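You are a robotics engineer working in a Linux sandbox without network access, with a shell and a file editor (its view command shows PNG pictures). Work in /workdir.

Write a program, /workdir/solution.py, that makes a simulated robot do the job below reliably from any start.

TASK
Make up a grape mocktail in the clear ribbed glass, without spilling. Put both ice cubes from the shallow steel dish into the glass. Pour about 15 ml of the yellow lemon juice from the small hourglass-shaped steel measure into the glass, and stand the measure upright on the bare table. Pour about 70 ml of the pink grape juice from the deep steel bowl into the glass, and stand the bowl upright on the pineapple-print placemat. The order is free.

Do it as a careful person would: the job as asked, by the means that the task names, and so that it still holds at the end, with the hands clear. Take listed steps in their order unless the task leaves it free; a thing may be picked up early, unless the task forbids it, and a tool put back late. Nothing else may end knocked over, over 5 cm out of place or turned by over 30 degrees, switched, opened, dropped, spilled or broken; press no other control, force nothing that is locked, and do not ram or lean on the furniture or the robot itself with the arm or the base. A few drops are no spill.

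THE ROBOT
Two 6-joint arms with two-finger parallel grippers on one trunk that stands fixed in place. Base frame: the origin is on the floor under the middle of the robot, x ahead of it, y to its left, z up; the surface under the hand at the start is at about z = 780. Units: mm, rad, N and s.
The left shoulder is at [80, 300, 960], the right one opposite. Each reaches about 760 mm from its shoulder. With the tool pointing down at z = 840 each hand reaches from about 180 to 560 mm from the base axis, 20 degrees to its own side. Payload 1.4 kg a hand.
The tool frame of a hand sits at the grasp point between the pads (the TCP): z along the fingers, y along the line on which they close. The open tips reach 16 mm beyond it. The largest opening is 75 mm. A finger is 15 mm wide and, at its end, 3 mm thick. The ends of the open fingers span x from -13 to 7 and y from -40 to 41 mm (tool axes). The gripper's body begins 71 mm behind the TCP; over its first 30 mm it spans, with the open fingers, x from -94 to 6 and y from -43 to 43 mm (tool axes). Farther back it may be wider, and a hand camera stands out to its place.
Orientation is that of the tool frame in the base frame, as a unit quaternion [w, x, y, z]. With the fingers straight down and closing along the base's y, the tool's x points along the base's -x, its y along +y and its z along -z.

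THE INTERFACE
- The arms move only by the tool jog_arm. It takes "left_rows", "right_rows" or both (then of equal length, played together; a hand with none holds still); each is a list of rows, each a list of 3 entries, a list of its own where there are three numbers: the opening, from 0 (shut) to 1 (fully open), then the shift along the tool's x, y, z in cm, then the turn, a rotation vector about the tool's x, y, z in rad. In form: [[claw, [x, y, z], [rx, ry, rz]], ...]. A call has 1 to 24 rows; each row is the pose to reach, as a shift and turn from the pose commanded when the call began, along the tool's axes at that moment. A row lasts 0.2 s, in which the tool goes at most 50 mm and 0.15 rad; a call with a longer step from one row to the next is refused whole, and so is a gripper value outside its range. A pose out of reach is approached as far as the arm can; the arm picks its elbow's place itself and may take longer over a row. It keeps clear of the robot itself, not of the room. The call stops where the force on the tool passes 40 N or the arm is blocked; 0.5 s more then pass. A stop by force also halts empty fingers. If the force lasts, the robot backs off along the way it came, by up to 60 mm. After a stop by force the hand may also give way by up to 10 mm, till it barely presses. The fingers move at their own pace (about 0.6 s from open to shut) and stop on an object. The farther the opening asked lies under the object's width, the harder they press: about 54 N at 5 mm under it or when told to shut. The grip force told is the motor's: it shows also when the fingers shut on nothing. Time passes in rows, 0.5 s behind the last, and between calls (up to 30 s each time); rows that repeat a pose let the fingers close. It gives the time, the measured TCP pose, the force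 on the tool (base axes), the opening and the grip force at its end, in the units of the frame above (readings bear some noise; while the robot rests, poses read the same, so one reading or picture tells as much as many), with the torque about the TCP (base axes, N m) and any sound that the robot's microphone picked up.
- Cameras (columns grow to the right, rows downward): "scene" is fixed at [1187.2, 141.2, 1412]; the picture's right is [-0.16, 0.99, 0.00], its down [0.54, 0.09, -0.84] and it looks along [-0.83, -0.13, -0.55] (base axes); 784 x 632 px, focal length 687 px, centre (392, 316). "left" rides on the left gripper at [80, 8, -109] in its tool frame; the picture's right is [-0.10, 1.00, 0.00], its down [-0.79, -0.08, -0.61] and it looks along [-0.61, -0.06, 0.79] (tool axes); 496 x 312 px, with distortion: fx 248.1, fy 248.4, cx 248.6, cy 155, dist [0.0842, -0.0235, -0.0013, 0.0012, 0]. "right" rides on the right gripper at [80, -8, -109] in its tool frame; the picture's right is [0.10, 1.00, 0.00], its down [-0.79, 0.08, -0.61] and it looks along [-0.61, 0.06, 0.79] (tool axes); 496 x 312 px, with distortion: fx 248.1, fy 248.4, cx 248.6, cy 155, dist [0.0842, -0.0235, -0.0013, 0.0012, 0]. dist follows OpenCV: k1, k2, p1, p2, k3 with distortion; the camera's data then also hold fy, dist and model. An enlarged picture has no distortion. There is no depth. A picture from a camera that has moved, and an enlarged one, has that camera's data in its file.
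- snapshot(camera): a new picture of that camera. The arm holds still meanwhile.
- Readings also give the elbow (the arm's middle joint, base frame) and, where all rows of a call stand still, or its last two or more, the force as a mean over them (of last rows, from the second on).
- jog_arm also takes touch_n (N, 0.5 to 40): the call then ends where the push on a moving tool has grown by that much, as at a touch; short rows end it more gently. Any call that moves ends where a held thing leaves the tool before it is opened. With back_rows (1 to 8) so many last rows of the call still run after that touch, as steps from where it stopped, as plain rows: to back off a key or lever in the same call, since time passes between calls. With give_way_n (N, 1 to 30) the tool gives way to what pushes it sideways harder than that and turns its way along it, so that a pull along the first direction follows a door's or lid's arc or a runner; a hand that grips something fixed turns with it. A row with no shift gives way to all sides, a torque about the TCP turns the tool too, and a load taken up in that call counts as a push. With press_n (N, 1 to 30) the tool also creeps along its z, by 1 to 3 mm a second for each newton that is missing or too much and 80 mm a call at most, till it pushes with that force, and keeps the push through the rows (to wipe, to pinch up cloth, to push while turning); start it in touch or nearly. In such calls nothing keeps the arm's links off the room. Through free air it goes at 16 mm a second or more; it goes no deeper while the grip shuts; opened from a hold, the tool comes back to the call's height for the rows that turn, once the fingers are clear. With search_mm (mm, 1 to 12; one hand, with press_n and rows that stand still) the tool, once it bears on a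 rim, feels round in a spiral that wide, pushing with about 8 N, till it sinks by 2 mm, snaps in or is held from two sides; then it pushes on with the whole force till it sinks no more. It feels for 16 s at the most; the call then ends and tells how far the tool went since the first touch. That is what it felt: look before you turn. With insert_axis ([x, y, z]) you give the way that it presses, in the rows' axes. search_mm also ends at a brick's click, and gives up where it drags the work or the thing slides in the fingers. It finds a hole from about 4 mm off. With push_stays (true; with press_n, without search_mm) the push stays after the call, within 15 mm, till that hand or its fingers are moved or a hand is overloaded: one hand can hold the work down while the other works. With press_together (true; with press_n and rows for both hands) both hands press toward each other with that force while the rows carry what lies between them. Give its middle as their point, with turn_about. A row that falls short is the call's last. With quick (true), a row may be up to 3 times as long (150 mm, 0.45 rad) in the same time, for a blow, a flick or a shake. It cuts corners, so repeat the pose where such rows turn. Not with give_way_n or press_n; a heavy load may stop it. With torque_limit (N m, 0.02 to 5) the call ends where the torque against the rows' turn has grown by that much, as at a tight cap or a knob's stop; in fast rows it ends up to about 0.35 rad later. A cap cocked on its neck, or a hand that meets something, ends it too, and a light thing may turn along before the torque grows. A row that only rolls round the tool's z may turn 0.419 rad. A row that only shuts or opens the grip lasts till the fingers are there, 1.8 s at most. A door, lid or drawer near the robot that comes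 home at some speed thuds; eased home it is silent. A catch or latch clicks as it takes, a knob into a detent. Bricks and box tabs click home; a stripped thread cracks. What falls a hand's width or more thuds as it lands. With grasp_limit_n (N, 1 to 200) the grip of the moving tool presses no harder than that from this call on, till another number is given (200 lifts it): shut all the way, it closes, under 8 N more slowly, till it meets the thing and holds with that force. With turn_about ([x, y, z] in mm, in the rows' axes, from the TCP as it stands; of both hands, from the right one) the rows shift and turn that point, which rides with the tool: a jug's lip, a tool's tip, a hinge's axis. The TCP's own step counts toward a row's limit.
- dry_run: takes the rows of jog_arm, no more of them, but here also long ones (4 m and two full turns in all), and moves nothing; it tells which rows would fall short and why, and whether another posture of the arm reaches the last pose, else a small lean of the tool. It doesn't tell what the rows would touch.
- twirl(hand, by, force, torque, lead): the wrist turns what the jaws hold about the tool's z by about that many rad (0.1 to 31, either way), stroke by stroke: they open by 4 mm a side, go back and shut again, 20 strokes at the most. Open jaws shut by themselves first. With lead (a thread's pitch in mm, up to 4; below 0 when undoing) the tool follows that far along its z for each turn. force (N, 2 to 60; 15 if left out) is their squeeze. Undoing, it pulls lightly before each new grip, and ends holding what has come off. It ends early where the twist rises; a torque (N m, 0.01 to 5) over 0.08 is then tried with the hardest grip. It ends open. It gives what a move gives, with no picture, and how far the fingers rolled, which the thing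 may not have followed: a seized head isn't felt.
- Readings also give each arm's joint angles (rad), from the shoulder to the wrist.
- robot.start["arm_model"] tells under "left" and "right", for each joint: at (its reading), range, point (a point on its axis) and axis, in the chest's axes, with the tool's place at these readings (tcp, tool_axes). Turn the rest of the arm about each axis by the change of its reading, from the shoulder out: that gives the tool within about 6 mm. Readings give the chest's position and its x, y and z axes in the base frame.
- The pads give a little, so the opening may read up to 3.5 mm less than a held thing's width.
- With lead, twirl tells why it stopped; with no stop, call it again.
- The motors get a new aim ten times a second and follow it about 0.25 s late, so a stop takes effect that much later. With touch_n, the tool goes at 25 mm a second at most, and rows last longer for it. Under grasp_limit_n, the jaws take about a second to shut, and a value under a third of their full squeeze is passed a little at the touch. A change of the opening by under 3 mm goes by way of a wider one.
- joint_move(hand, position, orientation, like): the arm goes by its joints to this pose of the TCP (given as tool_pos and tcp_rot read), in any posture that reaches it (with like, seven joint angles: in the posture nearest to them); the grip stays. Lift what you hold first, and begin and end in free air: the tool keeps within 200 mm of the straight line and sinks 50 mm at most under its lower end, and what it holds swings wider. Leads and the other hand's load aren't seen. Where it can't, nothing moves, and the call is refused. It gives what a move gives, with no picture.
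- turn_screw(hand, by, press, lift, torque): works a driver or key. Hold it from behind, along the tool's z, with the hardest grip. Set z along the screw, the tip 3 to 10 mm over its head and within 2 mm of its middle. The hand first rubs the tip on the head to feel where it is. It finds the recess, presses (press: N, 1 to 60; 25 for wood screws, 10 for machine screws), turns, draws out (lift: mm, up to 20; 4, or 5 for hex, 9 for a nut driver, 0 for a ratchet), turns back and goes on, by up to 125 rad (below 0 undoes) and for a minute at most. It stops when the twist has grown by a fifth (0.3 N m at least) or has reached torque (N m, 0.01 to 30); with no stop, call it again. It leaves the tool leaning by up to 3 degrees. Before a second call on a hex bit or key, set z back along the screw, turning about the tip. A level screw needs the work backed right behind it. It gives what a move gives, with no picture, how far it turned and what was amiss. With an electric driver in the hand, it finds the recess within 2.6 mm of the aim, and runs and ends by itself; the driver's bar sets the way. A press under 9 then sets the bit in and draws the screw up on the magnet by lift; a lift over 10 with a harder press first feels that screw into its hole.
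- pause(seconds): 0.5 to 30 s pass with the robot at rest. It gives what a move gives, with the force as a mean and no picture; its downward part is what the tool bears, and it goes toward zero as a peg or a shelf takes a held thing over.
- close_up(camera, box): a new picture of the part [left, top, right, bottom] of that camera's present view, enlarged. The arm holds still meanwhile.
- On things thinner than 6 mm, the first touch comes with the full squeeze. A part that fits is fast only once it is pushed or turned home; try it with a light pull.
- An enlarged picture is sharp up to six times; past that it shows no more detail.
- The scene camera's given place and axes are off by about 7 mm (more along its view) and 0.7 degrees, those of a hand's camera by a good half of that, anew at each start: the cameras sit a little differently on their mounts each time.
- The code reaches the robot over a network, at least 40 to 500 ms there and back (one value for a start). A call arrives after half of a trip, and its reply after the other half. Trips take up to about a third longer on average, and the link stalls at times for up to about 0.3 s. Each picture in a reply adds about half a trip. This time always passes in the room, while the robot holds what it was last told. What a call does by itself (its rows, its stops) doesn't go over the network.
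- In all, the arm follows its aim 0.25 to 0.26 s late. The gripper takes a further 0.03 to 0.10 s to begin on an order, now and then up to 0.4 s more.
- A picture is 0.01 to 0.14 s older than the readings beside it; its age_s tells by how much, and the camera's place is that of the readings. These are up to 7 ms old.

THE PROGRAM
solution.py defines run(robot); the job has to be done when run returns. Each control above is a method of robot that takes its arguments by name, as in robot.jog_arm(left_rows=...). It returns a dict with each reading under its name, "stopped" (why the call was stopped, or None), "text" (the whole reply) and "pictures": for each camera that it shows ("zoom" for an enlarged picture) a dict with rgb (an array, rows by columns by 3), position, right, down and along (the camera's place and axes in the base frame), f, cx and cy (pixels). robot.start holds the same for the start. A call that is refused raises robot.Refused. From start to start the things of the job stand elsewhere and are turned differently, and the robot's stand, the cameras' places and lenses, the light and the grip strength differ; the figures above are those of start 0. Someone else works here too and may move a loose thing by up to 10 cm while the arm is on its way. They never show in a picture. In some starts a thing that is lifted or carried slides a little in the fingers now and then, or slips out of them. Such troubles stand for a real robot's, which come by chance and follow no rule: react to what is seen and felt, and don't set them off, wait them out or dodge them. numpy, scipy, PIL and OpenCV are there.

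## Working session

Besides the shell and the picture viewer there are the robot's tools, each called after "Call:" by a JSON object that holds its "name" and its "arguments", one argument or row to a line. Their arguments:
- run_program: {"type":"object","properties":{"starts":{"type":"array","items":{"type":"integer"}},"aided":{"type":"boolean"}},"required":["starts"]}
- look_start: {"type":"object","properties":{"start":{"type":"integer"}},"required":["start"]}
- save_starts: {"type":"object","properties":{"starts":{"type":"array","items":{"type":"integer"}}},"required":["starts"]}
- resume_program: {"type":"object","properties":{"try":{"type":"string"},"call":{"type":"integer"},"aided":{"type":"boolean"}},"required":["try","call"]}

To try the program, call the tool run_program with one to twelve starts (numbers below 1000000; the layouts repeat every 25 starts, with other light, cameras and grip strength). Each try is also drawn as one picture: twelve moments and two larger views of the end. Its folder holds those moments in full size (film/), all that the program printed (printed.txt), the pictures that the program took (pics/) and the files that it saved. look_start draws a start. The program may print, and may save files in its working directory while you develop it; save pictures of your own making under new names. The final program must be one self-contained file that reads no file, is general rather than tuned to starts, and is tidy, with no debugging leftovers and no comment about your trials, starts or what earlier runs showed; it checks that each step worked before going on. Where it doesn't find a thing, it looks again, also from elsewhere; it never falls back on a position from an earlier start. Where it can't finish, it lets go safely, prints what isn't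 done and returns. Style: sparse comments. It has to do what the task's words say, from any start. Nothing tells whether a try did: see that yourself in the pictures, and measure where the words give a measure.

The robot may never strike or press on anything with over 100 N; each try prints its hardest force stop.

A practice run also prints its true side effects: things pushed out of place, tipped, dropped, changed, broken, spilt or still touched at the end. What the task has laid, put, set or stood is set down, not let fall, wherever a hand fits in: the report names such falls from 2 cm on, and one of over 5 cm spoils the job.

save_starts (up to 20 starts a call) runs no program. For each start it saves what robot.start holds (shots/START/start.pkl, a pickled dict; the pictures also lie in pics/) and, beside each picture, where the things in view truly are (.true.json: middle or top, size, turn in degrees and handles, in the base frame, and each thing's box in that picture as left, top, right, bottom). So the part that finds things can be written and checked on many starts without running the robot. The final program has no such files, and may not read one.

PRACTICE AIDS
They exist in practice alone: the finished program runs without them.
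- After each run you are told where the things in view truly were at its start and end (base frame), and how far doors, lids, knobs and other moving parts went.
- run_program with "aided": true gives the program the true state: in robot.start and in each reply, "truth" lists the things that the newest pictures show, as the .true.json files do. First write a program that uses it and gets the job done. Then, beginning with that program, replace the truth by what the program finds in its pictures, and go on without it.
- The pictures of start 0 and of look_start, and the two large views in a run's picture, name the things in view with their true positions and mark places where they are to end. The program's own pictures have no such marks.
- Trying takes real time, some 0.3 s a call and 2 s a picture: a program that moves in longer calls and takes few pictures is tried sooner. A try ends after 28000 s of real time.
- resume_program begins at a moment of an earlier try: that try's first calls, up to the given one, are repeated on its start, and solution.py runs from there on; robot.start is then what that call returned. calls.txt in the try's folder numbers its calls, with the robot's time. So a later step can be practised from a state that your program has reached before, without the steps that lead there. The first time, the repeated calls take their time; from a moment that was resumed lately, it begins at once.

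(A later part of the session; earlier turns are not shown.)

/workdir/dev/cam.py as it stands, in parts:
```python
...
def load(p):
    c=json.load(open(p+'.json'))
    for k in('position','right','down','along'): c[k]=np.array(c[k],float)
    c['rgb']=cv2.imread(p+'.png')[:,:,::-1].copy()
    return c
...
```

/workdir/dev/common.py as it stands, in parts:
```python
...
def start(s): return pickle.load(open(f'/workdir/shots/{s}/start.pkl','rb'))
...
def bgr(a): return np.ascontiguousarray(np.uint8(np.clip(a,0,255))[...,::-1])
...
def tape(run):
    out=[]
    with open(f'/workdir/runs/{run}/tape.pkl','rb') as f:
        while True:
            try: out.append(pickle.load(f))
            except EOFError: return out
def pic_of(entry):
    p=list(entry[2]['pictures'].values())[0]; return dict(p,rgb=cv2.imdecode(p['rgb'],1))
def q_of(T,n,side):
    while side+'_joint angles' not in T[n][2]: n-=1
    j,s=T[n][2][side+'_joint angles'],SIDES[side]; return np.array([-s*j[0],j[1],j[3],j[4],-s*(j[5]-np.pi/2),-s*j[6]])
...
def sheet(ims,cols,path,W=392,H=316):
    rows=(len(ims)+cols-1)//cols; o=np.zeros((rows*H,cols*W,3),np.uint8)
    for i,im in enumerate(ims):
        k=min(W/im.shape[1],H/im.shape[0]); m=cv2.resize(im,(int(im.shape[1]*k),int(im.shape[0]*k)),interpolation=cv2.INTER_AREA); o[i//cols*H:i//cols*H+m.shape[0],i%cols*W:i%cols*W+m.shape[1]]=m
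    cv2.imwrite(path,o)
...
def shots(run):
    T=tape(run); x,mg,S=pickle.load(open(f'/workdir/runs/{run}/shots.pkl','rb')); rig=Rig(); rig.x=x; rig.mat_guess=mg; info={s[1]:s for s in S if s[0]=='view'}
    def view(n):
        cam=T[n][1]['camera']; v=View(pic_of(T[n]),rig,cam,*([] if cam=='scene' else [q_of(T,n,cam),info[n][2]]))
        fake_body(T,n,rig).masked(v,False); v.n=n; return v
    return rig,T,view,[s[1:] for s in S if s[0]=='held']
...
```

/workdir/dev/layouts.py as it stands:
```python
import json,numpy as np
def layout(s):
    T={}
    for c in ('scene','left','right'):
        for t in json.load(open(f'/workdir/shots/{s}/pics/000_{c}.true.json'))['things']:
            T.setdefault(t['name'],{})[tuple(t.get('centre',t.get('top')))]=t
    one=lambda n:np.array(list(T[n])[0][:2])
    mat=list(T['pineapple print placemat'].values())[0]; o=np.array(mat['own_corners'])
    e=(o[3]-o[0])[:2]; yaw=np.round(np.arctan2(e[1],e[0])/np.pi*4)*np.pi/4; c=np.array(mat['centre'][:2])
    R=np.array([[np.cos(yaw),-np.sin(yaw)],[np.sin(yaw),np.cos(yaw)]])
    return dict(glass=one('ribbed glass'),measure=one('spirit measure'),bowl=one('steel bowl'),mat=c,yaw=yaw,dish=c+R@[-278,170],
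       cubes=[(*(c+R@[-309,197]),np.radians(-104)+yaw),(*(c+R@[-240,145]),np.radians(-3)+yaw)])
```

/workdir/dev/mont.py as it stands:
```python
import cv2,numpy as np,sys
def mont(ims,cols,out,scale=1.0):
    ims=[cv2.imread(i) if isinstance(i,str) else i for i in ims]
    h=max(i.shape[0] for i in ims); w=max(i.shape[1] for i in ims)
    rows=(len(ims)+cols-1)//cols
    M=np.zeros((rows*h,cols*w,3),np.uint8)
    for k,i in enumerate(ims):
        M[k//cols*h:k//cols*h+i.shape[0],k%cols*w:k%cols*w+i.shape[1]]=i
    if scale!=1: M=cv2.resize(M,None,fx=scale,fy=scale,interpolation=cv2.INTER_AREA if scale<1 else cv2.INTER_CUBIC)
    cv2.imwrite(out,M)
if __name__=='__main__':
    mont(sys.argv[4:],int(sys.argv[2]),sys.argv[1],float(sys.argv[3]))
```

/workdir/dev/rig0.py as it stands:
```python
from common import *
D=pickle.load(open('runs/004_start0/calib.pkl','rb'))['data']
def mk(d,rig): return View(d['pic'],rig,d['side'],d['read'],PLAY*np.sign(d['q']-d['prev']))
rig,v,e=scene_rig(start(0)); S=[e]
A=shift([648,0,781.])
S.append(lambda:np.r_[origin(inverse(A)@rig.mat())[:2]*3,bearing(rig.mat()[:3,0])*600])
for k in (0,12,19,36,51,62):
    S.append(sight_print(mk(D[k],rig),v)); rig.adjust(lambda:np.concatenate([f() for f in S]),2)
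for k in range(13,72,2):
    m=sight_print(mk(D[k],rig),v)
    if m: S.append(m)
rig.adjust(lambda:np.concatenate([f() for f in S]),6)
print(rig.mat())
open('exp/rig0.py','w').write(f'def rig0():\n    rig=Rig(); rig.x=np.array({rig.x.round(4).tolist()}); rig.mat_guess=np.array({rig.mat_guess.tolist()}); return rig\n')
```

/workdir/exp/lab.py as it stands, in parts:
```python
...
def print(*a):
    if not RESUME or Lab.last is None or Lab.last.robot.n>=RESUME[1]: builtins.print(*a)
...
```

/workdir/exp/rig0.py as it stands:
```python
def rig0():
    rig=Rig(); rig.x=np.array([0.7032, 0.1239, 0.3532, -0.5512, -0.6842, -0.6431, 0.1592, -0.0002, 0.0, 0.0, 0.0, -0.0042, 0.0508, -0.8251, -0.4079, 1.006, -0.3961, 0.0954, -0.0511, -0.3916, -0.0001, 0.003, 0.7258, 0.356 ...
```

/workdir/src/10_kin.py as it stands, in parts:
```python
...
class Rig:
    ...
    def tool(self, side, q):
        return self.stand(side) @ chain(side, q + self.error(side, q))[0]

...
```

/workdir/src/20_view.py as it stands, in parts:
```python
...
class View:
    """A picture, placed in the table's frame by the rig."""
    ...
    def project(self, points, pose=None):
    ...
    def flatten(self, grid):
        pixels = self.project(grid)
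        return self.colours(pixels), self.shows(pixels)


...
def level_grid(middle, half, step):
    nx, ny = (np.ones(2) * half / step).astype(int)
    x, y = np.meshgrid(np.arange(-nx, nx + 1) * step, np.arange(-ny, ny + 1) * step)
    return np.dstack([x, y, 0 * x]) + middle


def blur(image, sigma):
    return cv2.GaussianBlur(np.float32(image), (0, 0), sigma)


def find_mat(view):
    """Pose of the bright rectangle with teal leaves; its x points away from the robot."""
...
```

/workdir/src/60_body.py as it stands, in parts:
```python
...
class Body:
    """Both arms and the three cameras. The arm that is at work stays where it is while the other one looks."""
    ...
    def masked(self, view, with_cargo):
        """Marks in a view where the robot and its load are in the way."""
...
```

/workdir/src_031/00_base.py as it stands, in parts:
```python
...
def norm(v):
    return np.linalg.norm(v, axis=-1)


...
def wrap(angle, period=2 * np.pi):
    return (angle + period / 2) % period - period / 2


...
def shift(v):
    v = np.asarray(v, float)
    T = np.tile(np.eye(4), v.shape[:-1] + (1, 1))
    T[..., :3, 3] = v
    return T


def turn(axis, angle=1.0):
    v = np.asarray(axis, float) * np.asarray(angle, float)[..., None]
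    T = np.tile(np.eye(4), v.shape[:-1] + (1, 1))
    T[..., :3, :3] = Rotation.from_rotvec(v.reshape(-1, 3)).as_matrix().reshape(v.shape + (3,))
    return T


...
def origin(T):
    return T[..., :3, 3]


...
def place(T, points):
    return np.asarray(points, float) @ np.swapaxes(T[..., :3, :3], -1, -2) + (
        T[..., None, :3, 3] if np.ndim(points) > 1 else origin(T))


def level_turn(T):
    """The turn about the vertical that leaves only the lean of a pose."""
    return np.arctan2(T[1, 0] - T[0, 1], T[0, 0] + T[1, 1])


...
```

View /workdir/shots/16/pics/000_scene.png

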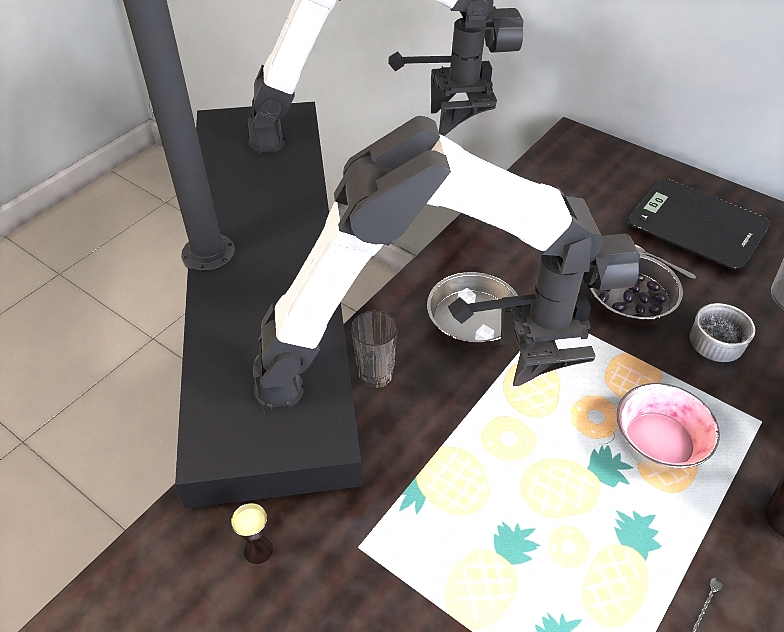

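```bash
cd /workdir/dev && cat > mats.py <<'E'
from common import *
import os
for d in sorted(glob.glob('/workdir/runs/0[23]*_start*')):
    if not os.path.exists(d+'/shots.pkl'): continue
    s=int(d.split('start')[1]); x,mg,_=pickle.load(open(d+'/shots.pkl','rb')); rig=Rig()
    if len(x)!=len(rig.x): continue
    rig.x[:]=x; rig.mat_guess=mg; L=layout(s%25); M=rig.mat()
    e=origin(M)[:2]-L['mat']; a=wrap(level_turn(M)-L['yaw'])/DEG
    if norm(e)>22 or abs(a)>2.5: print(os.path.basename(d),s%25,e,round(a,1),L['mat'],L['yaw']/DEG)
E
python mats.py; cat ../src/30_find.py | head -70; grep -n "def find_mat" -A60 ../src/20_view.py
```

```text
031_start166 16 [-56.05 -51.1 ] -0.0 [ 458. -458.] -45.0
032_start141 16 [  6.32 -88.61] -46.6 [ 458. -458.] -45.0
032_start166 16 [-55.75 -51.5 ] -0.0 [ 458. -458.] -45.0
033_start166 16 [-55.64 -51.58] 0.0 [ 458. -458.] -45.0
034_start141 16 [  6.27 -88.61] -46.6 [ 458. -458.] -45.0
# Finding things by their edges

def doubled(normals):
    """Unit normals as vectors at twice their angle, for which an edge's sign doesn't matter."""
    return np.stack([normals[..., 0] ** 2 - normals[..., 1] ** 2, 2 * normals[..., 0] * normals[..., 1]], -1)


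def outline_spots(views, outlines, middle, half, step, count, allowed):
    """The places on a level where the edges best fit one of the outlines (points, normals), and which one."""
    grid = level_grid(middle, half, step)
    field, cover = 0, 0
    for view in views:
        pixels = view.project(grid)
        edges = sample(view.edges(.5 * step * view.focal[0] / norm(middle - origin(view.pose()))), pixels)
        normals = heading(bearing(edges) / 2)[..., :2]
        normals = np.dstack([(np.gradient(pixels, axis=axis) * normals).sum(-1) for axis in (1, 0)])
        shown = view.shows(pixels) & view.resolves(grid)
        field, cover = field + doubled(unit(normals + 1e-9)) * (norm(edges) * shown)[..., None], cover + shown
    field = np.float32(field / np.maximum(cover, 1)[..., None] ** .65)
    scores = []
    for points, normals in outlines:
        reach = int(abs(points).max() / step) + 1
        kernel = np.zeros((2 * reach + 1, 2 * reach + 1, 2), np.float32)
        np.add.at(kernel, tuple(np.int32(np.round(points[:, 1::-1] / step) + reach).T), doubled(normals))
        scores.append(sum(cv2.filter2D(field[..., c], -1, kernel[..., c], borderType=cv2.BORDER_CONSTANT)
                          for c in (0, 1)))
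    score = np.max(scores, 0) * allowed(grid)
    tops = np.argwhere((score == maximum_filter(score, reach + 1)) & (score > 0))
    tops = sorted(map(tuple, tops), key=lambda top: -score[top])[:count]
    return [(grid[top], np.argmax([s[top] for s in scores])) for top in tops]


def cube_contour(eye):
    """Like Vessel.rim, from the middle of an ice cube's top; its creases count less than its outline."""
    first, a, b, along = combinations(np.arange(3), [-1, 1], [-1, 1], np.linspace(-.7, .7, 6))
    axes = np.eye(3)
    faces = a[:, None] * axes[(first + 1) % 3], b[:, None] * axes[(first + 2) % 3]
    points = (sum(faces) + along[:, None] * axes[first]) * (np.array([CUBE, CUBE, CUBE_HEIGHT]) / 2 - .6)
    points -= CUBE_HEIGHT / 2 * UP
    facing = sum(((eye - points) * face).sum(-1) > 0 for face in faces)
    return points, axes[first], np.take([0, 1, .3], facing) * norm(np.cross(unit(eye), axes[first]))


class Trace:
    """The edges that a view should show of a thing at or near a pose."""

    def __init__(self, view, contour, pose):
        self.view, self.camera, self.pose = view, view.pose(), pose
        eye = place(inverse(pose), origin(self.camera))
        self.points, ways, weights = contour(eye)
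        self.weights = weights * view.sees(place(pose, self.points))
        self.normals = unit(np.cross(ways, self.points - eye)) @ pose[:3, :3].T
        here, onward = view.project(place(pose, [self.points, self.points + ways / 10]))
        self.across, self.scale = -doubled(unit(onward - here + 1e-9)), view.focal[0] / norm(eye)

    def strength(self, poses, width):
        pixels = self.view.project(place(poses, self.points), self.camera)
        return (sample(self.view.edges(width * self.scale), pixels) * self.across).sum(-1)

    def support(self, width):
        return self.strength(self.pose, width) @ self.weights / max(self.weights.sum(), 14)

    def misses(self, pose, offset=0.0):
        """How far the edges of another pose lie beside these."""
        return ((place(pose - self.pose, self.points) + offset) * self.normals).sum(1)


def climb(views, contour, poses, count, widths, crowd):
    """The parameters (each of spread 1) of the pose that fits best, by a search that narrows with the edges."""
    rng = np.random.default_rng(0)
117:def find_mat(view):
118-    """Pose of the bright rectangle with teal leaves; its x points away from the robot."""
119-    step = 5.0
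120-    image, seen = view.flatten(level_grid(AHEAD, 1000, step))
121-    r, g, b = np.moveaxis(image, -1, 0)
122-    teal = seen & (g > 1.25 * r + 12) & (g > .9 * b) & (b > r + 10)
123-    if teal.sum() < 40:
124-        return None
125-    white = np.percentile(g[seen & (blur(teal, 4) > .05)], 75)
126-    bright = np.float32(np.where(teal, 1, np.clip((g / white - .55) * 5, -1, 1)) * seen)
127-    inner = tuple(int(v) + 1 for v in 2 * MAT_HALF / step)
128-    centre, best = (len(g) - 1) / 2, (0, None)
129-    for yaw in np.arange(-90, 90, 1.5):
130-        M = cv2.getRotationMatrix2D((centre, centre), yaw, 1)
131-        light, leaves = (cv2.warpAffine(np.float32(a), M, g.shape) for a in (bright, teal))
132-
133-        def total(a, grow):
134-            return cv2.boxFilter(a, -1, (inner[0] + grow, inner[1] + grow), normalize=False)
135-
136-        score = 7 * total(light, 0) - 3 * total(light, 10) - 3 * total(light, -10) + 10 * total(leaves, 0)
137-        row, col = np.unravel_index(score.argmax(), score.shape)
138-        if score[row, col] > best[0]:
139-            best = score[row, col], shift(AHEAD) @ turn(UP, yaw * DEG) @ shift(
140-                [(col - centre) * step, (row - centre) * step, 0])
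141-    T = best[1]
142-    return T if T is None or T[:2, 0] @ T[:2, 3] > 0 else T @ turn(UP, np.pi)
143-
144-
145-def sight_mat_edges(view, reach):
146-    """Misses of the placemat's edges as seen, as a function of the rig."""
147-    rig, rays, normals = view.rig, [], []
148-    for normal in (X, Y, -X, -Y):
149-        along = np.cross(UP, normal)
150-        line = normal * (abs(normal[:2]) @ MAT_HALF) + between(-along, along, 30) * (abs(along[:2]) @ MAT_HALF - 12)
151-        pixels = view.project(place(rig.mat(), line[:, None] + between(-normal, normal, 61) * reach))
152-        green = view.colours(pixels)[..., 1]
153-        inside, outside = green[:, :8].mean(1), green[:, -8:].mean(1)
154-        level = (green - outside[:, None]) / np.maximum(inside - outside, 1)[:, None]
155-        for i in np.flatnonzero(view.shows(pixels).all(1) & (inside > outside + 60)):
156-            k = max(np.argmax(level[i] < .62), 1)
157-            rays.append(view.rays(pixels[i, k - 1:k + 1].mean(0)))
158-            normals.append(normal[:2])
159-    rays, normals = np.reshape(rays, (-1, 3)), np.reshape(normals, (-1, 2))
160-
161-    def misses():
162-        on_mat = place(inverse(rig.mat()), view.on_level(rays, MAT_TOP))[:, :2]
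163-        return ((on_mat * normals).sum(1) - abs(normals) @ MAT_HALF) / (reach / 6)
164-    return misses
165-
166-
167-def print_pattern(image):
168-    smooth = blur(image, 1)
169-    tone = np.log(smooth + 25)
170-    pattern = np.dstack([tone[..., 0] - tone[..., 2], tone[..., 1] - tone[..., 0], smooth[..., 1] / 300])
171-    return pattern - blur(pattern, 7)
172-
173-
174-def peak(score):
175-    """Sub-pixel place (x, y) of a well-rounded maximum inside the array, else None."""
176-    i, j = np.unravel_index(score.argmax(), score.shape)
177-    s = score[i - 1:i + 2, j - 1:j + 2]
```

```bash
cd /workdir/dev && cat > mats2.py <<'E'
from common import *
ims=[]
for run in ('034_start141','033_start166'):
    T=tape(run); x,mg,_=pickle.load(open(f'/workdir/runs/{run}/shots.pkl','rb'))
    ns=[n for n in range(1,25) if T[n][0]=='snapshot' and T[n][1]['camera']=='scene'][:2]
    for n in ns:
        rig=Rig(); v=View(pic_of(T[n]),rig,'scene'); M=find_mat(v); print(run,n,origin(M),level_turn(M)/DEG)
        im=bgr(v.rgb); c=np.c_[np.array([[1,1],[1,-1],[-1,-1],[-1,1]])*MAT_HALF,np.zeros(4)]
        cv2.polylines(im,[np.int32(v.project(place(M,c)))],True,(0,0,255),2); ims.append(im)
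sheet(ims,2,'/workdir/view/a.png',784,632)
E
python mats2.py; sed -n 1,116p ../src/20_view.py; sed -n 177,250p ../src/20_view.py
```

```text
034_start141 4 [ 481.38 -477.89  781.  ] -46.49999999999999
034_start141 7 [ 348.86 -546.38  781.  ] -118.5
033_start166 4 [ 444.44 -466.69  781.  ] -45.00000000000001
033_start166 7 [ 363.12 -548.01  781.  ] -45.00000000000001
# Pictures

FAR = 1e4


class View:
    """A picture, placed in the table's frame by the rig."""

    def __init__(self, picture, rig, camera, reading=None, q=None):
        self.rig, self.camera, self.q = rig, camera, q
        self.rgb = np.asarray(picture['rgb'], np.float32)
        self.size = np.array(self.rgb.shape[1::-1])
        self.focal = np.array([picture['f'], picture.get('fy', picture['f'])])
        self.centre = np.array([picture['cx'], picture['cy']]) - .5
        self.dist = np.asarray(picture.get('dist', np.zeros(5)), float)
        self.read = shift(picture['position'])
        u, _, v = np.linalg.svd(np.column_stack([picture[k] for k in ('right', 'down', 'along')]))
        self.read[:3, :3] = u @ v
        self.free = np.full(self.size[::-1], FAR, np.float32)
        self.edge_maps = {}
        if q is not None:
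            self.read = inverse(chain(camera, reading)[0]) @ self.read

    def pose(self, wobble=0.0):
        if self.q is None:
            return self.read @ small_move(self.rig['scene'])
        return self.rig.tool(self.camera, self.q + wobble) @ self.read @ small_move(self.rig[self.camera + 'mount'])

    def project(self, points, pose=None):
        p = place(inverse(self.pose() if pose is None else pose), points)
        x, y = np.moveaxis(p[..., :2] / np.maximum(p[..., 2:], 1e-3), -1, 0).clip(-9, 9)
        k1, k2, p1, p2 = self.dist[:4]
        r = np.minimum(x * x + y * y, 2)
        grow = 1 + k1 * r + k2 * r * r
        return self.centre + self.focal * np.stack([x * grow + 2 * p1 * x * y + p2 * (r + 2 * x * x),
                                                    y * grow + 2 * p2 * x * y + p1 * (r + 2 * y * y)], -1)

    def rays(self, pixels):
        flat = ((np.asarray(pixels, float) - self.centre) / self.focal).reshape(-1, 1, 2)
        xy = cv2.undistortPoints(flat, np.eye(3), self.dist).reshape(np.shape(pixels))
        return np.concatenate([xy, np.ones_like(xy[..., :1])], -1)

    def on_level(self, rays, z):
        T = self.pose()
        d = rays @ T[:3, :3].T
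        return origin(T) + d * ((z - T[2, 3]) / np.minimum(d[..., 2:], -1e-3))

    def cover(self, bodies):
        """Notes how far each pixel sees before it meets one of some convex bodies, each given as points."""
        pose = self.pose()
        ahead = (points[(points - origin(pose)) @ pose[:3, 2] > 15] for points in bodies)
        self.free[:] = FAR
        for distance, points in sorted(((norm(p.mean(0) - origin(pose)), p) for p in ahead if len(p) > 2),
                                       key=lambda body: -body[0]):
            cv2.fillConvexPoly(self.free, cv2.convexHull(np.int32(self.project(points, pose))), distance)
        self.free = cv2.erode(self.free, np.ones((5, 5), np.uint8))
        return self

    def shows(self, pixels, border=2, distance=FAR):
        at = np.int32(np.clip(pixels, 0, self.size - 1))
        inside = ((pixels > border) & (pixels < self.size - 1 - border)).all(-1)
        return inside & (self.free[at[..., 1], at[..., 0]] >= distance)

    def sees(self, points):
        return self.shows(self.project(points), distance=norm(points - origin(self.pose())) + 5)

    def frame(self, points, most=4.5):
        """A box for an enlarged picture of the points."""
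        pixels = self.project(points).clip(0, self.size)
        low, high = pixels.min(0), pixels.max(0)
        extent = self.size * np.clip(((high - low) / self.size).max(), 1 / most, 1)
        corner = np.clip((low + high - extent) / 2, 0, self.size - extent)
        return [int(v) for v in (*corner, *(corner + extent))]

    def colours(self, pixels):
        return sample(self.rgb, pixels)

    def resolves(self, points):
        """Whether level ground at the points is near enough, and seen steeply enough, to show outlines."""
        rays = origin(self.pose()) - points
        return self.focal[0] * rays[..., 2] > .23 * norm(rays) ** 2

    def edges(self, width):
        """Edge strength against the local contrast, as a vector at twice the edge's angle, smeared to a width."""
        level = max(round(2 * np.log2(width)), -1)
        if not self.edge_maps:
            gy, gx = np.gradient(np.sqrt(blur(self.rgb, .8) + 10), axis=(0, 1))
            xx, yy, xy = (gx * gx).sum(-1), (gy * gy).sum(-1), (gx * gy).sum(-1)
            usual = .5 * (xx + yy) + blur(xx + yy, 3) + 4 * np.median(xx + yy) + 1e-3
            self.edge_maps[-1] = np.float32(np.dstack([xx - yy, 2 * xy]) / usual[..., None])
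        if level not in self.edge_maps:
            self.edge_maps[level] = blur(self.edge_maps[-1], 2 ** (level / 2)) * (1 + 2 ** level) ** .4
        return self.edge_maps[level]

    def flatten(self, grid):
        pixels = self.project(grid)
        return self.colours(pixels), self.shows(pixels)


def sample(image, pixels):
    rows = np.float32(pixels).reshape(-1, *np.shape(pixels)[-2:])
    values = [cv2.remap(image, part, None, cv2.INTER_LINEAR, borderMode=cv2.BORDER_REPLICATE)
              for part in np.array_split(rows, len(rows) // 30000 + 1)]
    return np.concatenate(values).reshape(np.shape(pixels)[:-1] + image.shape[2:])


def level_grid(middle, half, step):
    nx, ny = (np.ones(2) * half / step).astype(int)
    x, y = np.meshgrid(np.arange(-nx, nx + 1) * step, np.arange(-ny, ny + 1) * step)
    return np.dstack([x, y, 0 * x]) + middle


def blur(image, sigma):
    return cv2.GaussianBlur(np.float32(image), (0, 0), sigma)


    s = score[i - 1:i + 2, j - 1:j + 2]
    if s.shape != (3, 3):
        return None
    mixed = (s[2, 2] + s[0, 0] - s[2, 0] - s[0, 2]) / 4
    curve = -np.array([[s[1, 2] + s[1, 0] - 2 * s[1, 1], mixed], [mixed, s[2, 1] + s[0, 1] - 2 * s[1, 1]]])
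    weak, strong = np.linalg.eigvalsh(curve)
    if weak <= .12 * strong:
        return None
    return np.array([j, i]) + np.linalg.solve(curve, [(s[1, 2] - s[1, 0]) / 2, (s[2, 1] - s[0, 1]) / 2])


def match_print(view, scene, pose, scale, half, reach, least):
    """Pairs of pixels, in a hand's view and in the scene view, that show the same spot of the placemat."""
    pixels = np.dstack(np.meshgrid(*[(np.arange(n // scale) + .5) * scale - .5 for n in view.size]))
    rays = view.rays(pixels) @ pose[:3, :3].T
    spots = origin(pose) + rays * (MAT_TOP - pose[2, 3]) / np.minimum(rays[..., 2:], -1e-3)
    in_scene = scene.project(spots)
    usable = (view.shows(pixels) & scene.shows(in_scene) & (rays[..., 2] < -.35)
              & (abs(place(inverse(view.rig.mat()), spots)[..., :2]) < MAT_HALF + 45).all(-1))
    usable = cv2.erode(np.uint8(usable), np.ones((2 * half + 1,) * 2, np.uint8), borderValue=0)
    expected = print_pattern(scene.colours(in_scene))
    actual = cv2.copyMakeBorder(print_pattern(view.colours(pixels)), *[reach] * 4, cv2.BORDER_REPLICATE)
    here, there, gap = [], [], 12 // scale
    for i, j in np.argwhere(usable[::gap, ::gap]) * gap:
        patch = expected[i - half:i + half + 1, j - half:j + half + 1]
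        if patch.std() < .02:
            continue
        score = cv2.matchTemplate(actual[i - half:i + half + 2 * reach + 1, j - half:j + half + 2 * reach + 1],
                                  patch, cv2.TM_CCOEFF_NORMED)
        at = peak(score) if score.max() > least else None
        if at is not None:
            here.append(pixels[i, j] + (at - reach) * scale)
            there.append(in_scene[i, j])
    return np.reshape(here, (-1, 2)), np.reshape(there, (-1, 2))


def sight_print(view, scene):
    """Misses between a hand's view and the scene view of the placemat's print; None if they don't match."""
    start = pose = view.pose()
    spread = np.array([12, 12, 12, 4 * DEG, 4 * DEG, 4 * DEG])
    x = np.zeros(6)
    for scale, half, reach, least in ((2, 11, 24, .55), (2, 9, 5, .65), (1, 12, 4, .75)):
        here, there = match_print(view, scene, pose, scale, half, reach, least)
        if len(here) < 10:
            return None
        rays = scene.rays(there)
        spots = scene.on_level(rays, MAT_TOP)

        def off(x):
            return np.r_[(view.project(spots, start @ small_move(x * spread)) - here).ravel(), x * scale / 2]

        for width in (reach * scale / 3, reach * scale / 10):
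            x = least_squares(off, x, loss='cauchy', f_scale=width, max_nfev=25).x
        pose = start @ small_move(x * spread)
    good = norm(view.project(spots, pose) - here) < .8
    if good.sum() < 20 or good.mean() < .6:
        return None
    here, rays, weight = here[good], rays[good], min(np.sqrt(120 / good.sum()), 2)
    return sighting(view, lambda: scene.on_level(rays, MAT_TOP), here, weight)


def sighting(view, spots, pixels, weight):
    """Misses of spots in a hand's view, less what the joints' wobble explains, as a function of the rig."""
    moved = view.project(spots(), view.pose(np.diag(WOBBLE))) - view.project(spots())
    _, sizes, ways = np.linalg.svd(moved.reshape(6, -1) * weight, full_matrices=False)

    def misses():
        off = (view.project(spots()) - pixels).ravel() * weight
        return off - (ways @ off * (1 - 1 / np.hypot(1, sizes))) @ ways
    return misses
```

View /workdir/view/a.png

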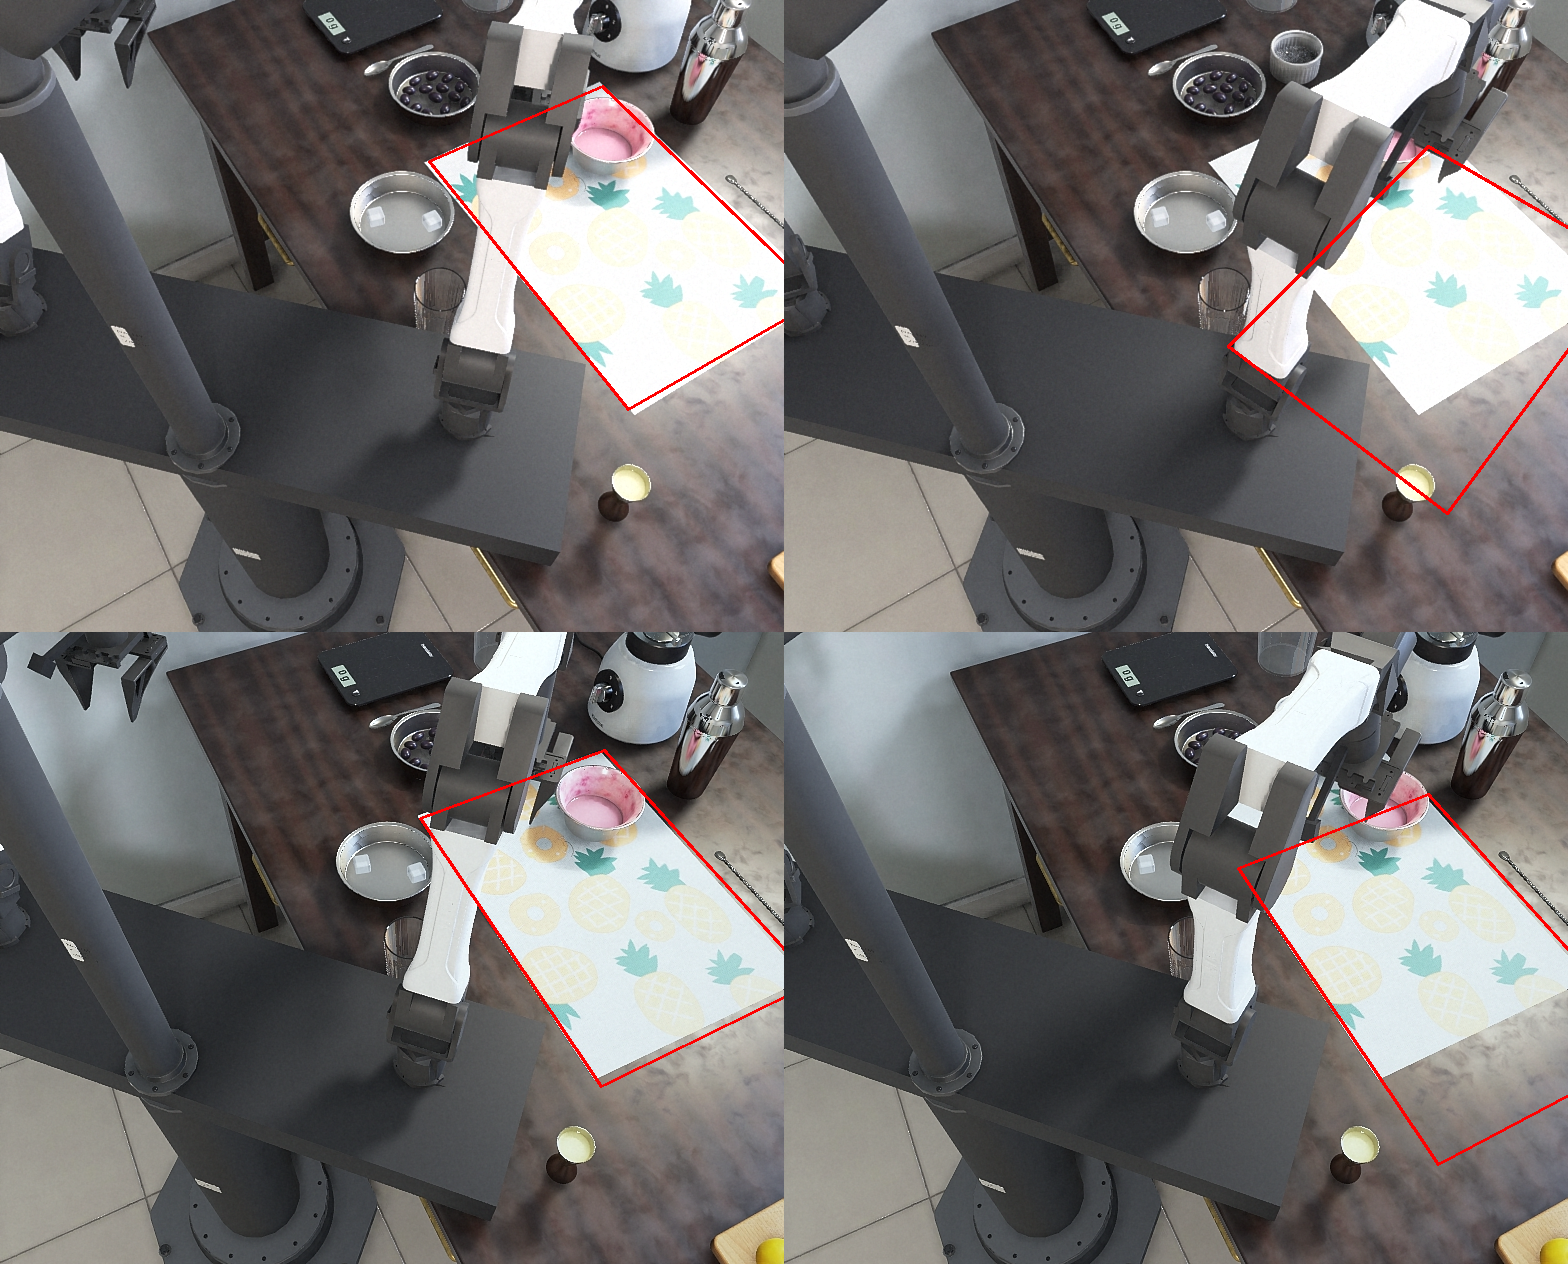

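Call:
{"name": "save_starts", "arguments": {
  "starts": [316,341,366,391,416,441,301,302,303,304,305,306,307,308,309,310,311,312,313,314]
}}

```text
shots/316: start.pkl, pics/000_scene.true.json, pics/000_right.true.json, pics/000_left.true.json
shots/341: start.pkl, pics/000_scene.true.json, pics/000_right.true.json, pics/000_left.true.json
shots/366: start.pkl, pics/000_scene.true.json, pics/000_right.true.json, pics/000_left.true.json
shots/391: start.pkl, pics/000_scene.true.json, pics/000_right.true.json, pics/000_left.true.json
shots/416: start.pkl, pics/000_scene.true.json, pics/000_right.true.json, pics/000_left.true.json
shots/441: start.pkl, pics/000_scene.true.json, pics/000_right.true.json, pics/000_left.true.json
shots/301: start.pkl, pics/000_scene.true.json, pics/000_right.true.json, pics/000_left.true.json
shots/302: start.pkl, pics/000_scene.true.json, pics/000_right.true.json, pics/000_left.true.json
shots/303: start.pkl, pics/000_scene.true.json, pics/000_right.true.json, pics/000_left.true.json
shots/304: start.pkl, pics/000_scene.true.json, pics/000_right.true.json, pics/000_left.true.json
shots/305: start.pkl, pics/000_scene.true.json, pics/000_right.true.json, pics/000_left.true.json
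shots/306: start.pkl, pics/000_scene.true.json, pics/000_right.true.json, pics/000_left.true.json
shots/307: start.pkl, pics/000_scene.true.json, pics/000_right.true.json, pics/000_left.true.json
shots/308: start.pkl, pics/000_scene.true.json, pics/000_right.true.json, pics/000_left.true.json
shots/309: start.pkl, pics/000_scene.true.json, pics/000_right.true.json, pics/000_left.true.json
shots/310: start.pkl, pics/000_scene.true.json, pics/000_right.true.json, pics/000_left.true.json
shots/311: start.pkl, pics/000_scene.true.json, pics/000_right.true.json, pics/000_left.true.json
shots/312: start.pkl, pics/000_scene.true.json, pics/000_right.true.json, pics/000_left.true.json
shots/313: start.pkl, pics/000_scene.true.json, pics/000_right.true.json, pics/000_left.true.json
shots/314: start.pkl, pics/000_scene.true.json, pics/000_right.true.json, pics/000_left.true.json
```

```bash
cd /workdir/dev && ls ../shots | tr '\n' ' '; python - <<'E'
from common import *
for s in range(25):
    L=layout(s); print(s,L['mat'],L['yaw']/DEG,end=' | ')
E
```

```text
0 1 10 11 12 13 14 15 16 17 18 19 2 20 21 22 23 24 25 26 27 28 29 3 30 301 302 303 304 305 306 307 308 309 31 310 311 312 313 314 316 32 33 34 341 35 36 366 37 38 39 391 4 416 441 5 6 7 8 9 0 [648.   0.] 0.0 | 1 [698. -50.] 0.0 | 2 [698. -50.] 0.0 | 3 [ 648. -100.] 0.0 | 4 [698.  50.] 0.0 | 5 [698. 150.] 0.0 | 6 [648. 200.] 0.0 | 7 [698. -50.] 0.0 | 8 [648. -50.] 0.0 | 9 [698. -50.] 0.0 | 10 [698. -50.] 0.0 | 11 [648.   0.] 0.0 | 12 [698. -50.] 0.0 | 13 [ 741. -105.] -45.0 | 14 [ 698. -150.] 0.0 | 15 [698.  50.] 0.0 | 16 [ 458. -458.] -45.0 | 17 [ 648. -100.] 0.0 | 18 [748.   0.] 0.0 | 19 [ 698. -150.] 0.0 | 20 [698. -50.] 0.0 | 21 [ 698. -150.] 0.0 | 22 [698. 150.] 0.0 | 23 [748. 100.] 0.0 | 24 [698. -50.] 0.0 | 
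```

Call:
{"name": "save_starts", "arguments": {
  "starts": [315,317,318,319,320,321,322,323,324,325,338,363,388,413,438,466,491,516,541,566]
}}

```text
shots/315: start.pkl, pics/000_scene.true.json, pics/000_right.true.json, pics/000_left.true.json
shots/317: start.pkl, pics/000_scene.true.json, pics/000_right.true.json, pics/000_left.true.json
shots/318: start.pkl, pics/000_scene.true.json, pics/000_right.true.json, pics/000_left.true.json
shots/319: start.pkl, pics/000_scene.true.json, pics/000_right.true.json, pics/000_left.true.json
shots/320: start.pkl, pics/000_scene.true.json, pics/000_right.true.json, pics/000_left.true.json
shots/321: start.pkl, pics/000_scene.true.json, pics/000_right.true.json, pics/000_left.true.json
shots/322: start.pkl, pics/000_scene.true.json, pics/000_right.true.json, pics/000_left.true.json
shots/323: start.pkl, pics/000_scene.true.json, pics/000_right.true.json, pics/000_left.true.json
shots/324: start.pkl, pics/000_scene.true.json, pics/000_right.true.json, pics/000_left.true.json
shots/325: start.pkl, pics/000_scene.true.json, pics/000_right.true.json, pics/000_left.true.json
shots/338: start.pkl, pics/000_scene.true.json, pics/000_right.true.json, pics/000_left.true.json
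shots/363: start.pkl, pics/000_scene.true.json, pics/000_right.true.json, pics/000_left.true.json
shots/388: start.pkl, pics/000_scene.true.json, pics/000_right.true.json, pics/000_left.true.json
shots/413: start.pkl, pics/000_scene.true.json, pics/000_right.true.json, pics/000_left.true.json
shots/438: start.pkl, pics/000_scene.true.json, pics/000_right.true.json, pics/000_left.true.json
shots/466: start.pkl, pics/000_scene.true.json, pics/000_right.true.json, pics/000_left.true.json
shots/491: start.pkl, pics/000_scene.true.json, pics/000_right.true.json, pics/000_left.true.json
shots/516: start.pkl, pics/000_scene.true.json, pics/000_right.true.json, pics/000_left.true.json
shots/541: start.pkl, pics/000_scene.true.json, pics/000_right.true.json, pics/000_left.true.json
shots/566: start.pkl, pics/000_scene.true.json, pics/000_right.true.json, pics/000_left.true.json
```

```bash
cd /workdir/dev && grep -n "def fake_body" -A14 common.py; cat > matset.py <<'E'
from common import *
import os
out=[]
def head(run,k=30):
    T=[]
    with open(f'/workdir/runs/{run}/tape.pkl','rb') as f:
        try:
            for _ in range(k): T.append(pickle.load(f))
        except EOFError: pass
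    return T
seen=set()
for d in sorted(glob.glob('/workdir/runs/0[123]*_start*'))[::-1]:
    s=int(d.split('start')[1]); run=os.path.basename(d)
    if not os.path.exists(d+'/shots.pkl') or s in seen: continue
    T=head(run); ns=[n for n in range(1,len(T)) if T[n][0]=='snapshot' and T[n][1]['camera']=='scene'][:2]
    if len(ns)<2: continue
    seen.add(s); out.append((s,[(list(T[n][2]['pictures'].values())[0],{k:q_of(T,n,k) for k in SIDES}) for n in ns]))
for d in os.listdir('/workdir/shots'):
    st=start(int(d)); p=dict(st['pictures']['scene']); p['rgb']=cv2.imencode('.png',p['rgb'])[1]
    out.append((int(d),[(p,{k:q_of([(0,0,st)],0,k) for k in SIDES})]))
pickle.dump(out,open('matset.pkl','wb')); print(len(out),len(seen))
E
python matset.py
```

```text
82:def fake_body(T,n,rig):
83-    b=Body.__new__(Body); b.rig=rig; b.arms={}
84-    m=n
85-    while 'left_opening' not in T[m][2]: m-=1
86-    for s in SIDES:
87-        a=_A0(); a.side=s; a.q=q_of(T,n,s); a.opening=T[m][2][s+'_opening']; a.cargo=np.zeros((0,3)); a.tool=(lambda P:lambda:P)(rig.tool(s,a.q)); b.arms[s]=a
88-    return b
89-def shots(run):
90-    T=tape(run); x,mg,S=pickle.load(open(f'/workdir/runs/{run}/shots.pkl','rb')); rig=Rig(); rig.x=x; rig.mat_guess=mg; info={s[1]:s for s in S if s[0]=='view'}
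91-    def view(n):
92-        cam=T[n][1]['camera']; v=View(pic_of(T[n]),rig,cam,*([] if cam=='scene' else [q_of(T,n,cam),info[n][2]]))
93-        fake_body(T,n,rig).masked(v,False); v.n=n; return v
94-    return rig,T,view,[s[1:] for s in S if s[0]=='held']
95-def true_of(T,ns,name):
96-    return next((t for n in ns for t in T[n][2].get('truth') or [] if name in t['name']),None)
164 84
```

```bash
cd /workdir/dev && cat > mats3.py <<'E'
from common import *
import common
class A: pass
def mview(p,qs):
    rig=Rig(); v=View(dict(p,rgb=cv2.imdecode(p['rgb'],1)),rig,'scene'); b=Body.__new__(Body); b.rig=rig; b.arms={}
    for s in SIDES:
        a=A(); a.side=s; a.q=qs[s]; a.opening=75; a.cargo=np.zeros((0,3)); a.tool=(lambda P:lambda:P)(rig.tool(s,a.q)); b.arms[s]=a
    return b.masked(v,False)
def scores(views,K=.08,D=.02,C=.03,S=1.2):
    step, evidence = 5.0, 0
    for view in views:
        image, seen = view.flatten(level_grid(AHEAD, 1000, step))
        r, g, b = np.moveaxis(image, -1, 0)
        teal = seen & (g > 1.25 * r + 12) & (g > .9 * b) & (b > r + 10)
        if teal.sum() < 40: continue
        dark = seen & (g < .45 * np.percentile(g[seen & (blur(teal, 4) > .05)], 75))
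        rise = np.array(np.gradient(blur(g, S))) / blur(g + 20, 3)
        rise *= (blur(seen, S) > .95) / np.hypot(np.hypot(*rise), C)
        evidence += K * teal - D * dark - np.gradient(rise[0], axis=0) - np.gradient(rise[1], axis=1)
    if np.ndim(evidence)==0: return []
    centre, out = (len(evidence) - 1) / 2, []
    for yaw in np.arange(-90, 90, 1.5):
        turned = cv2.warpAffine(np.float32(evidence), cv2.getRotationMatrix2D((centre, centre), yaw, 1), evidence.shape)
        score = cv2.boxFilter(turned, -1, tuple(int(v) + 1 for v in 2 * MAT_HALF / step), normalize=False)
        for k in range(3):
            row, col = np.unravel_index(score.argmax(), score.shape)
            out.append((score[row,col],shift(AHEAD) @ turn(UP, yaw * DEG) @ shift([(col - centre) * step, (row - centre) * step, 0])))
            score[max(row-9,0):row+10,max(col-9,0):col+10]=-99
    return sorted(out,key=lambda o:-o[0])
def err(M,s):
    L=layout(s%25); return norm(origin(M)[:2]-L['mat']),abs(wrap(level_turn(M)-L['yaw'],np.pi))/DEG
if __name__=='__main__':
    kw=eval('dict('+' '.join(sys.argv[1:])+')'); res=[]
    for s,ps in pickle.load(open('matset.pkl','rb')):
        vs=[mview(*p) for p in ps]
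        for tag,views in [(str(i),[v]) for i,v in enumerate(vs)]+[('both',vs)]*(len(vs)>1):
            o=scores(views,**kw)
            if not o: print(s,tag,'none'); continue
            e=err(o[0][1],s); M=o[0][1]
            alt=next(c for c,N in o if norm(origin(N-M))>45 or abs(wrap(level_turn(N)-level_turn(M),np.pi))>12*DEG)
            res.append((o[0][0]-alt,s,tag,o[0][0],*e))
    for r in sorted(res)[:10]: print('margin %.0f'%r[0],r[1:3],np.array(r[3:]))
    for r in sorted(res,key=lambda r:-r[4]-10*r[5])[:10]: print('err',r[1:3],np.array(r[3:]),'margin %.0f'%r[0])
    print(len(res),np.percentile([r[0] for r in res],[5,50]),np.percentile([r[3] for r in res],[0,5,50]))
E
time OMP_NUM_THREADS=1 python mats3.py
```

```text
margin 1 (71, '1') [168.02 992.85   0.  ]
margin 1 (49, '1') [ 214.97 1050.35    0.  ]
margin 2 (56, '0') [ 209.43 1531.14    1.5 ]
margin 5 (22, 'both') [ 538.08 1219.45    1.5 ]
margin 6 (22, '1') [ 270.44 1232.6     1.5 ]
margin 6 (22, '0') [ 274.11 1219.45    1.5 ]
margin 6 (20, 'both') [ 578.77 1098.18    0.  ]
margin 6 (306, '0') [185.99  15.13   0.  ]
margin 8 (22, '0') [ 276.24 1219.45    1.5 ]
margin 9 (131, '0') [217.09  12.21   0.  ]
err (56, '0') [ 209.43 1531.14    1.5 ] margin 2
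err (22, '1') [ 270.44 1232.6     1.5 ] margin 6
err (22, '0') [ 274.11 1219.45    1.5 ] margin 6
err (22, 'both') [ 538.08 1219.45    1.5 ] margin 5
err (22, '0') [ 276.24 1219.45    1.5 ] margin 8
err (20, '0') [ 296.05 1138.      3.  ] margin 11
err (20, '1') [ 293.81 1098.18    0.  ] margin 17
err (20, 'both') [ 578.77 1098.18    0.  ] margin 6
err (20, '0') [ 285.54 1098.18    0.  ] margin 12
err (49, '1') [ 214.97 1050.35    0.  ] margin 1
332 [17.19 96.1 ] [148.93 189.11 284.36]
real	0m47.870s
user	0m58.640s
sys	0m9.068s
```

```bash
cd /workdir/dev && cat > mats4.py <<'E'
from mats3 import *
ims=[]
D={}
for s,ps in pickle.load(open('matset.pkl','rb')): D.setdefault(s,ps)
for a in sys.argv[1:]:
    s,i=map(int,a.split(':')); v=mview(*D[s][i]); image,seen=v.flatten(level_grid(AHEAD,1000,5.0))
    r,g,b=np.moveaxis(image,-1,0); teal = seen & (g > 1.25 * r + 12) & (g > .9 * b) & (b > r + 10)
    im=bgr(image*(.3+.7*seen[...,None])); ims.append(im.copy()); im[teal]=(255,0,255)
    c=np.c_[np.array([[1,1],[1,-1],[-1,-1],[-1,1]])*MAT_HALF,np.zeros(4)]
    cv2.polylines(im,[np.int32((place(scores([v])[0][1],c)-AHEAD)[:,:2]/5+200)],True,(0,0,255),1); ims.append(im)
sheet(ims,4,'/workdir/view/a.png',401,401)
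E
python mats4.py 71:1 49:1 56:0 22:0 20:0 306:0
```

```text
(no output)
```

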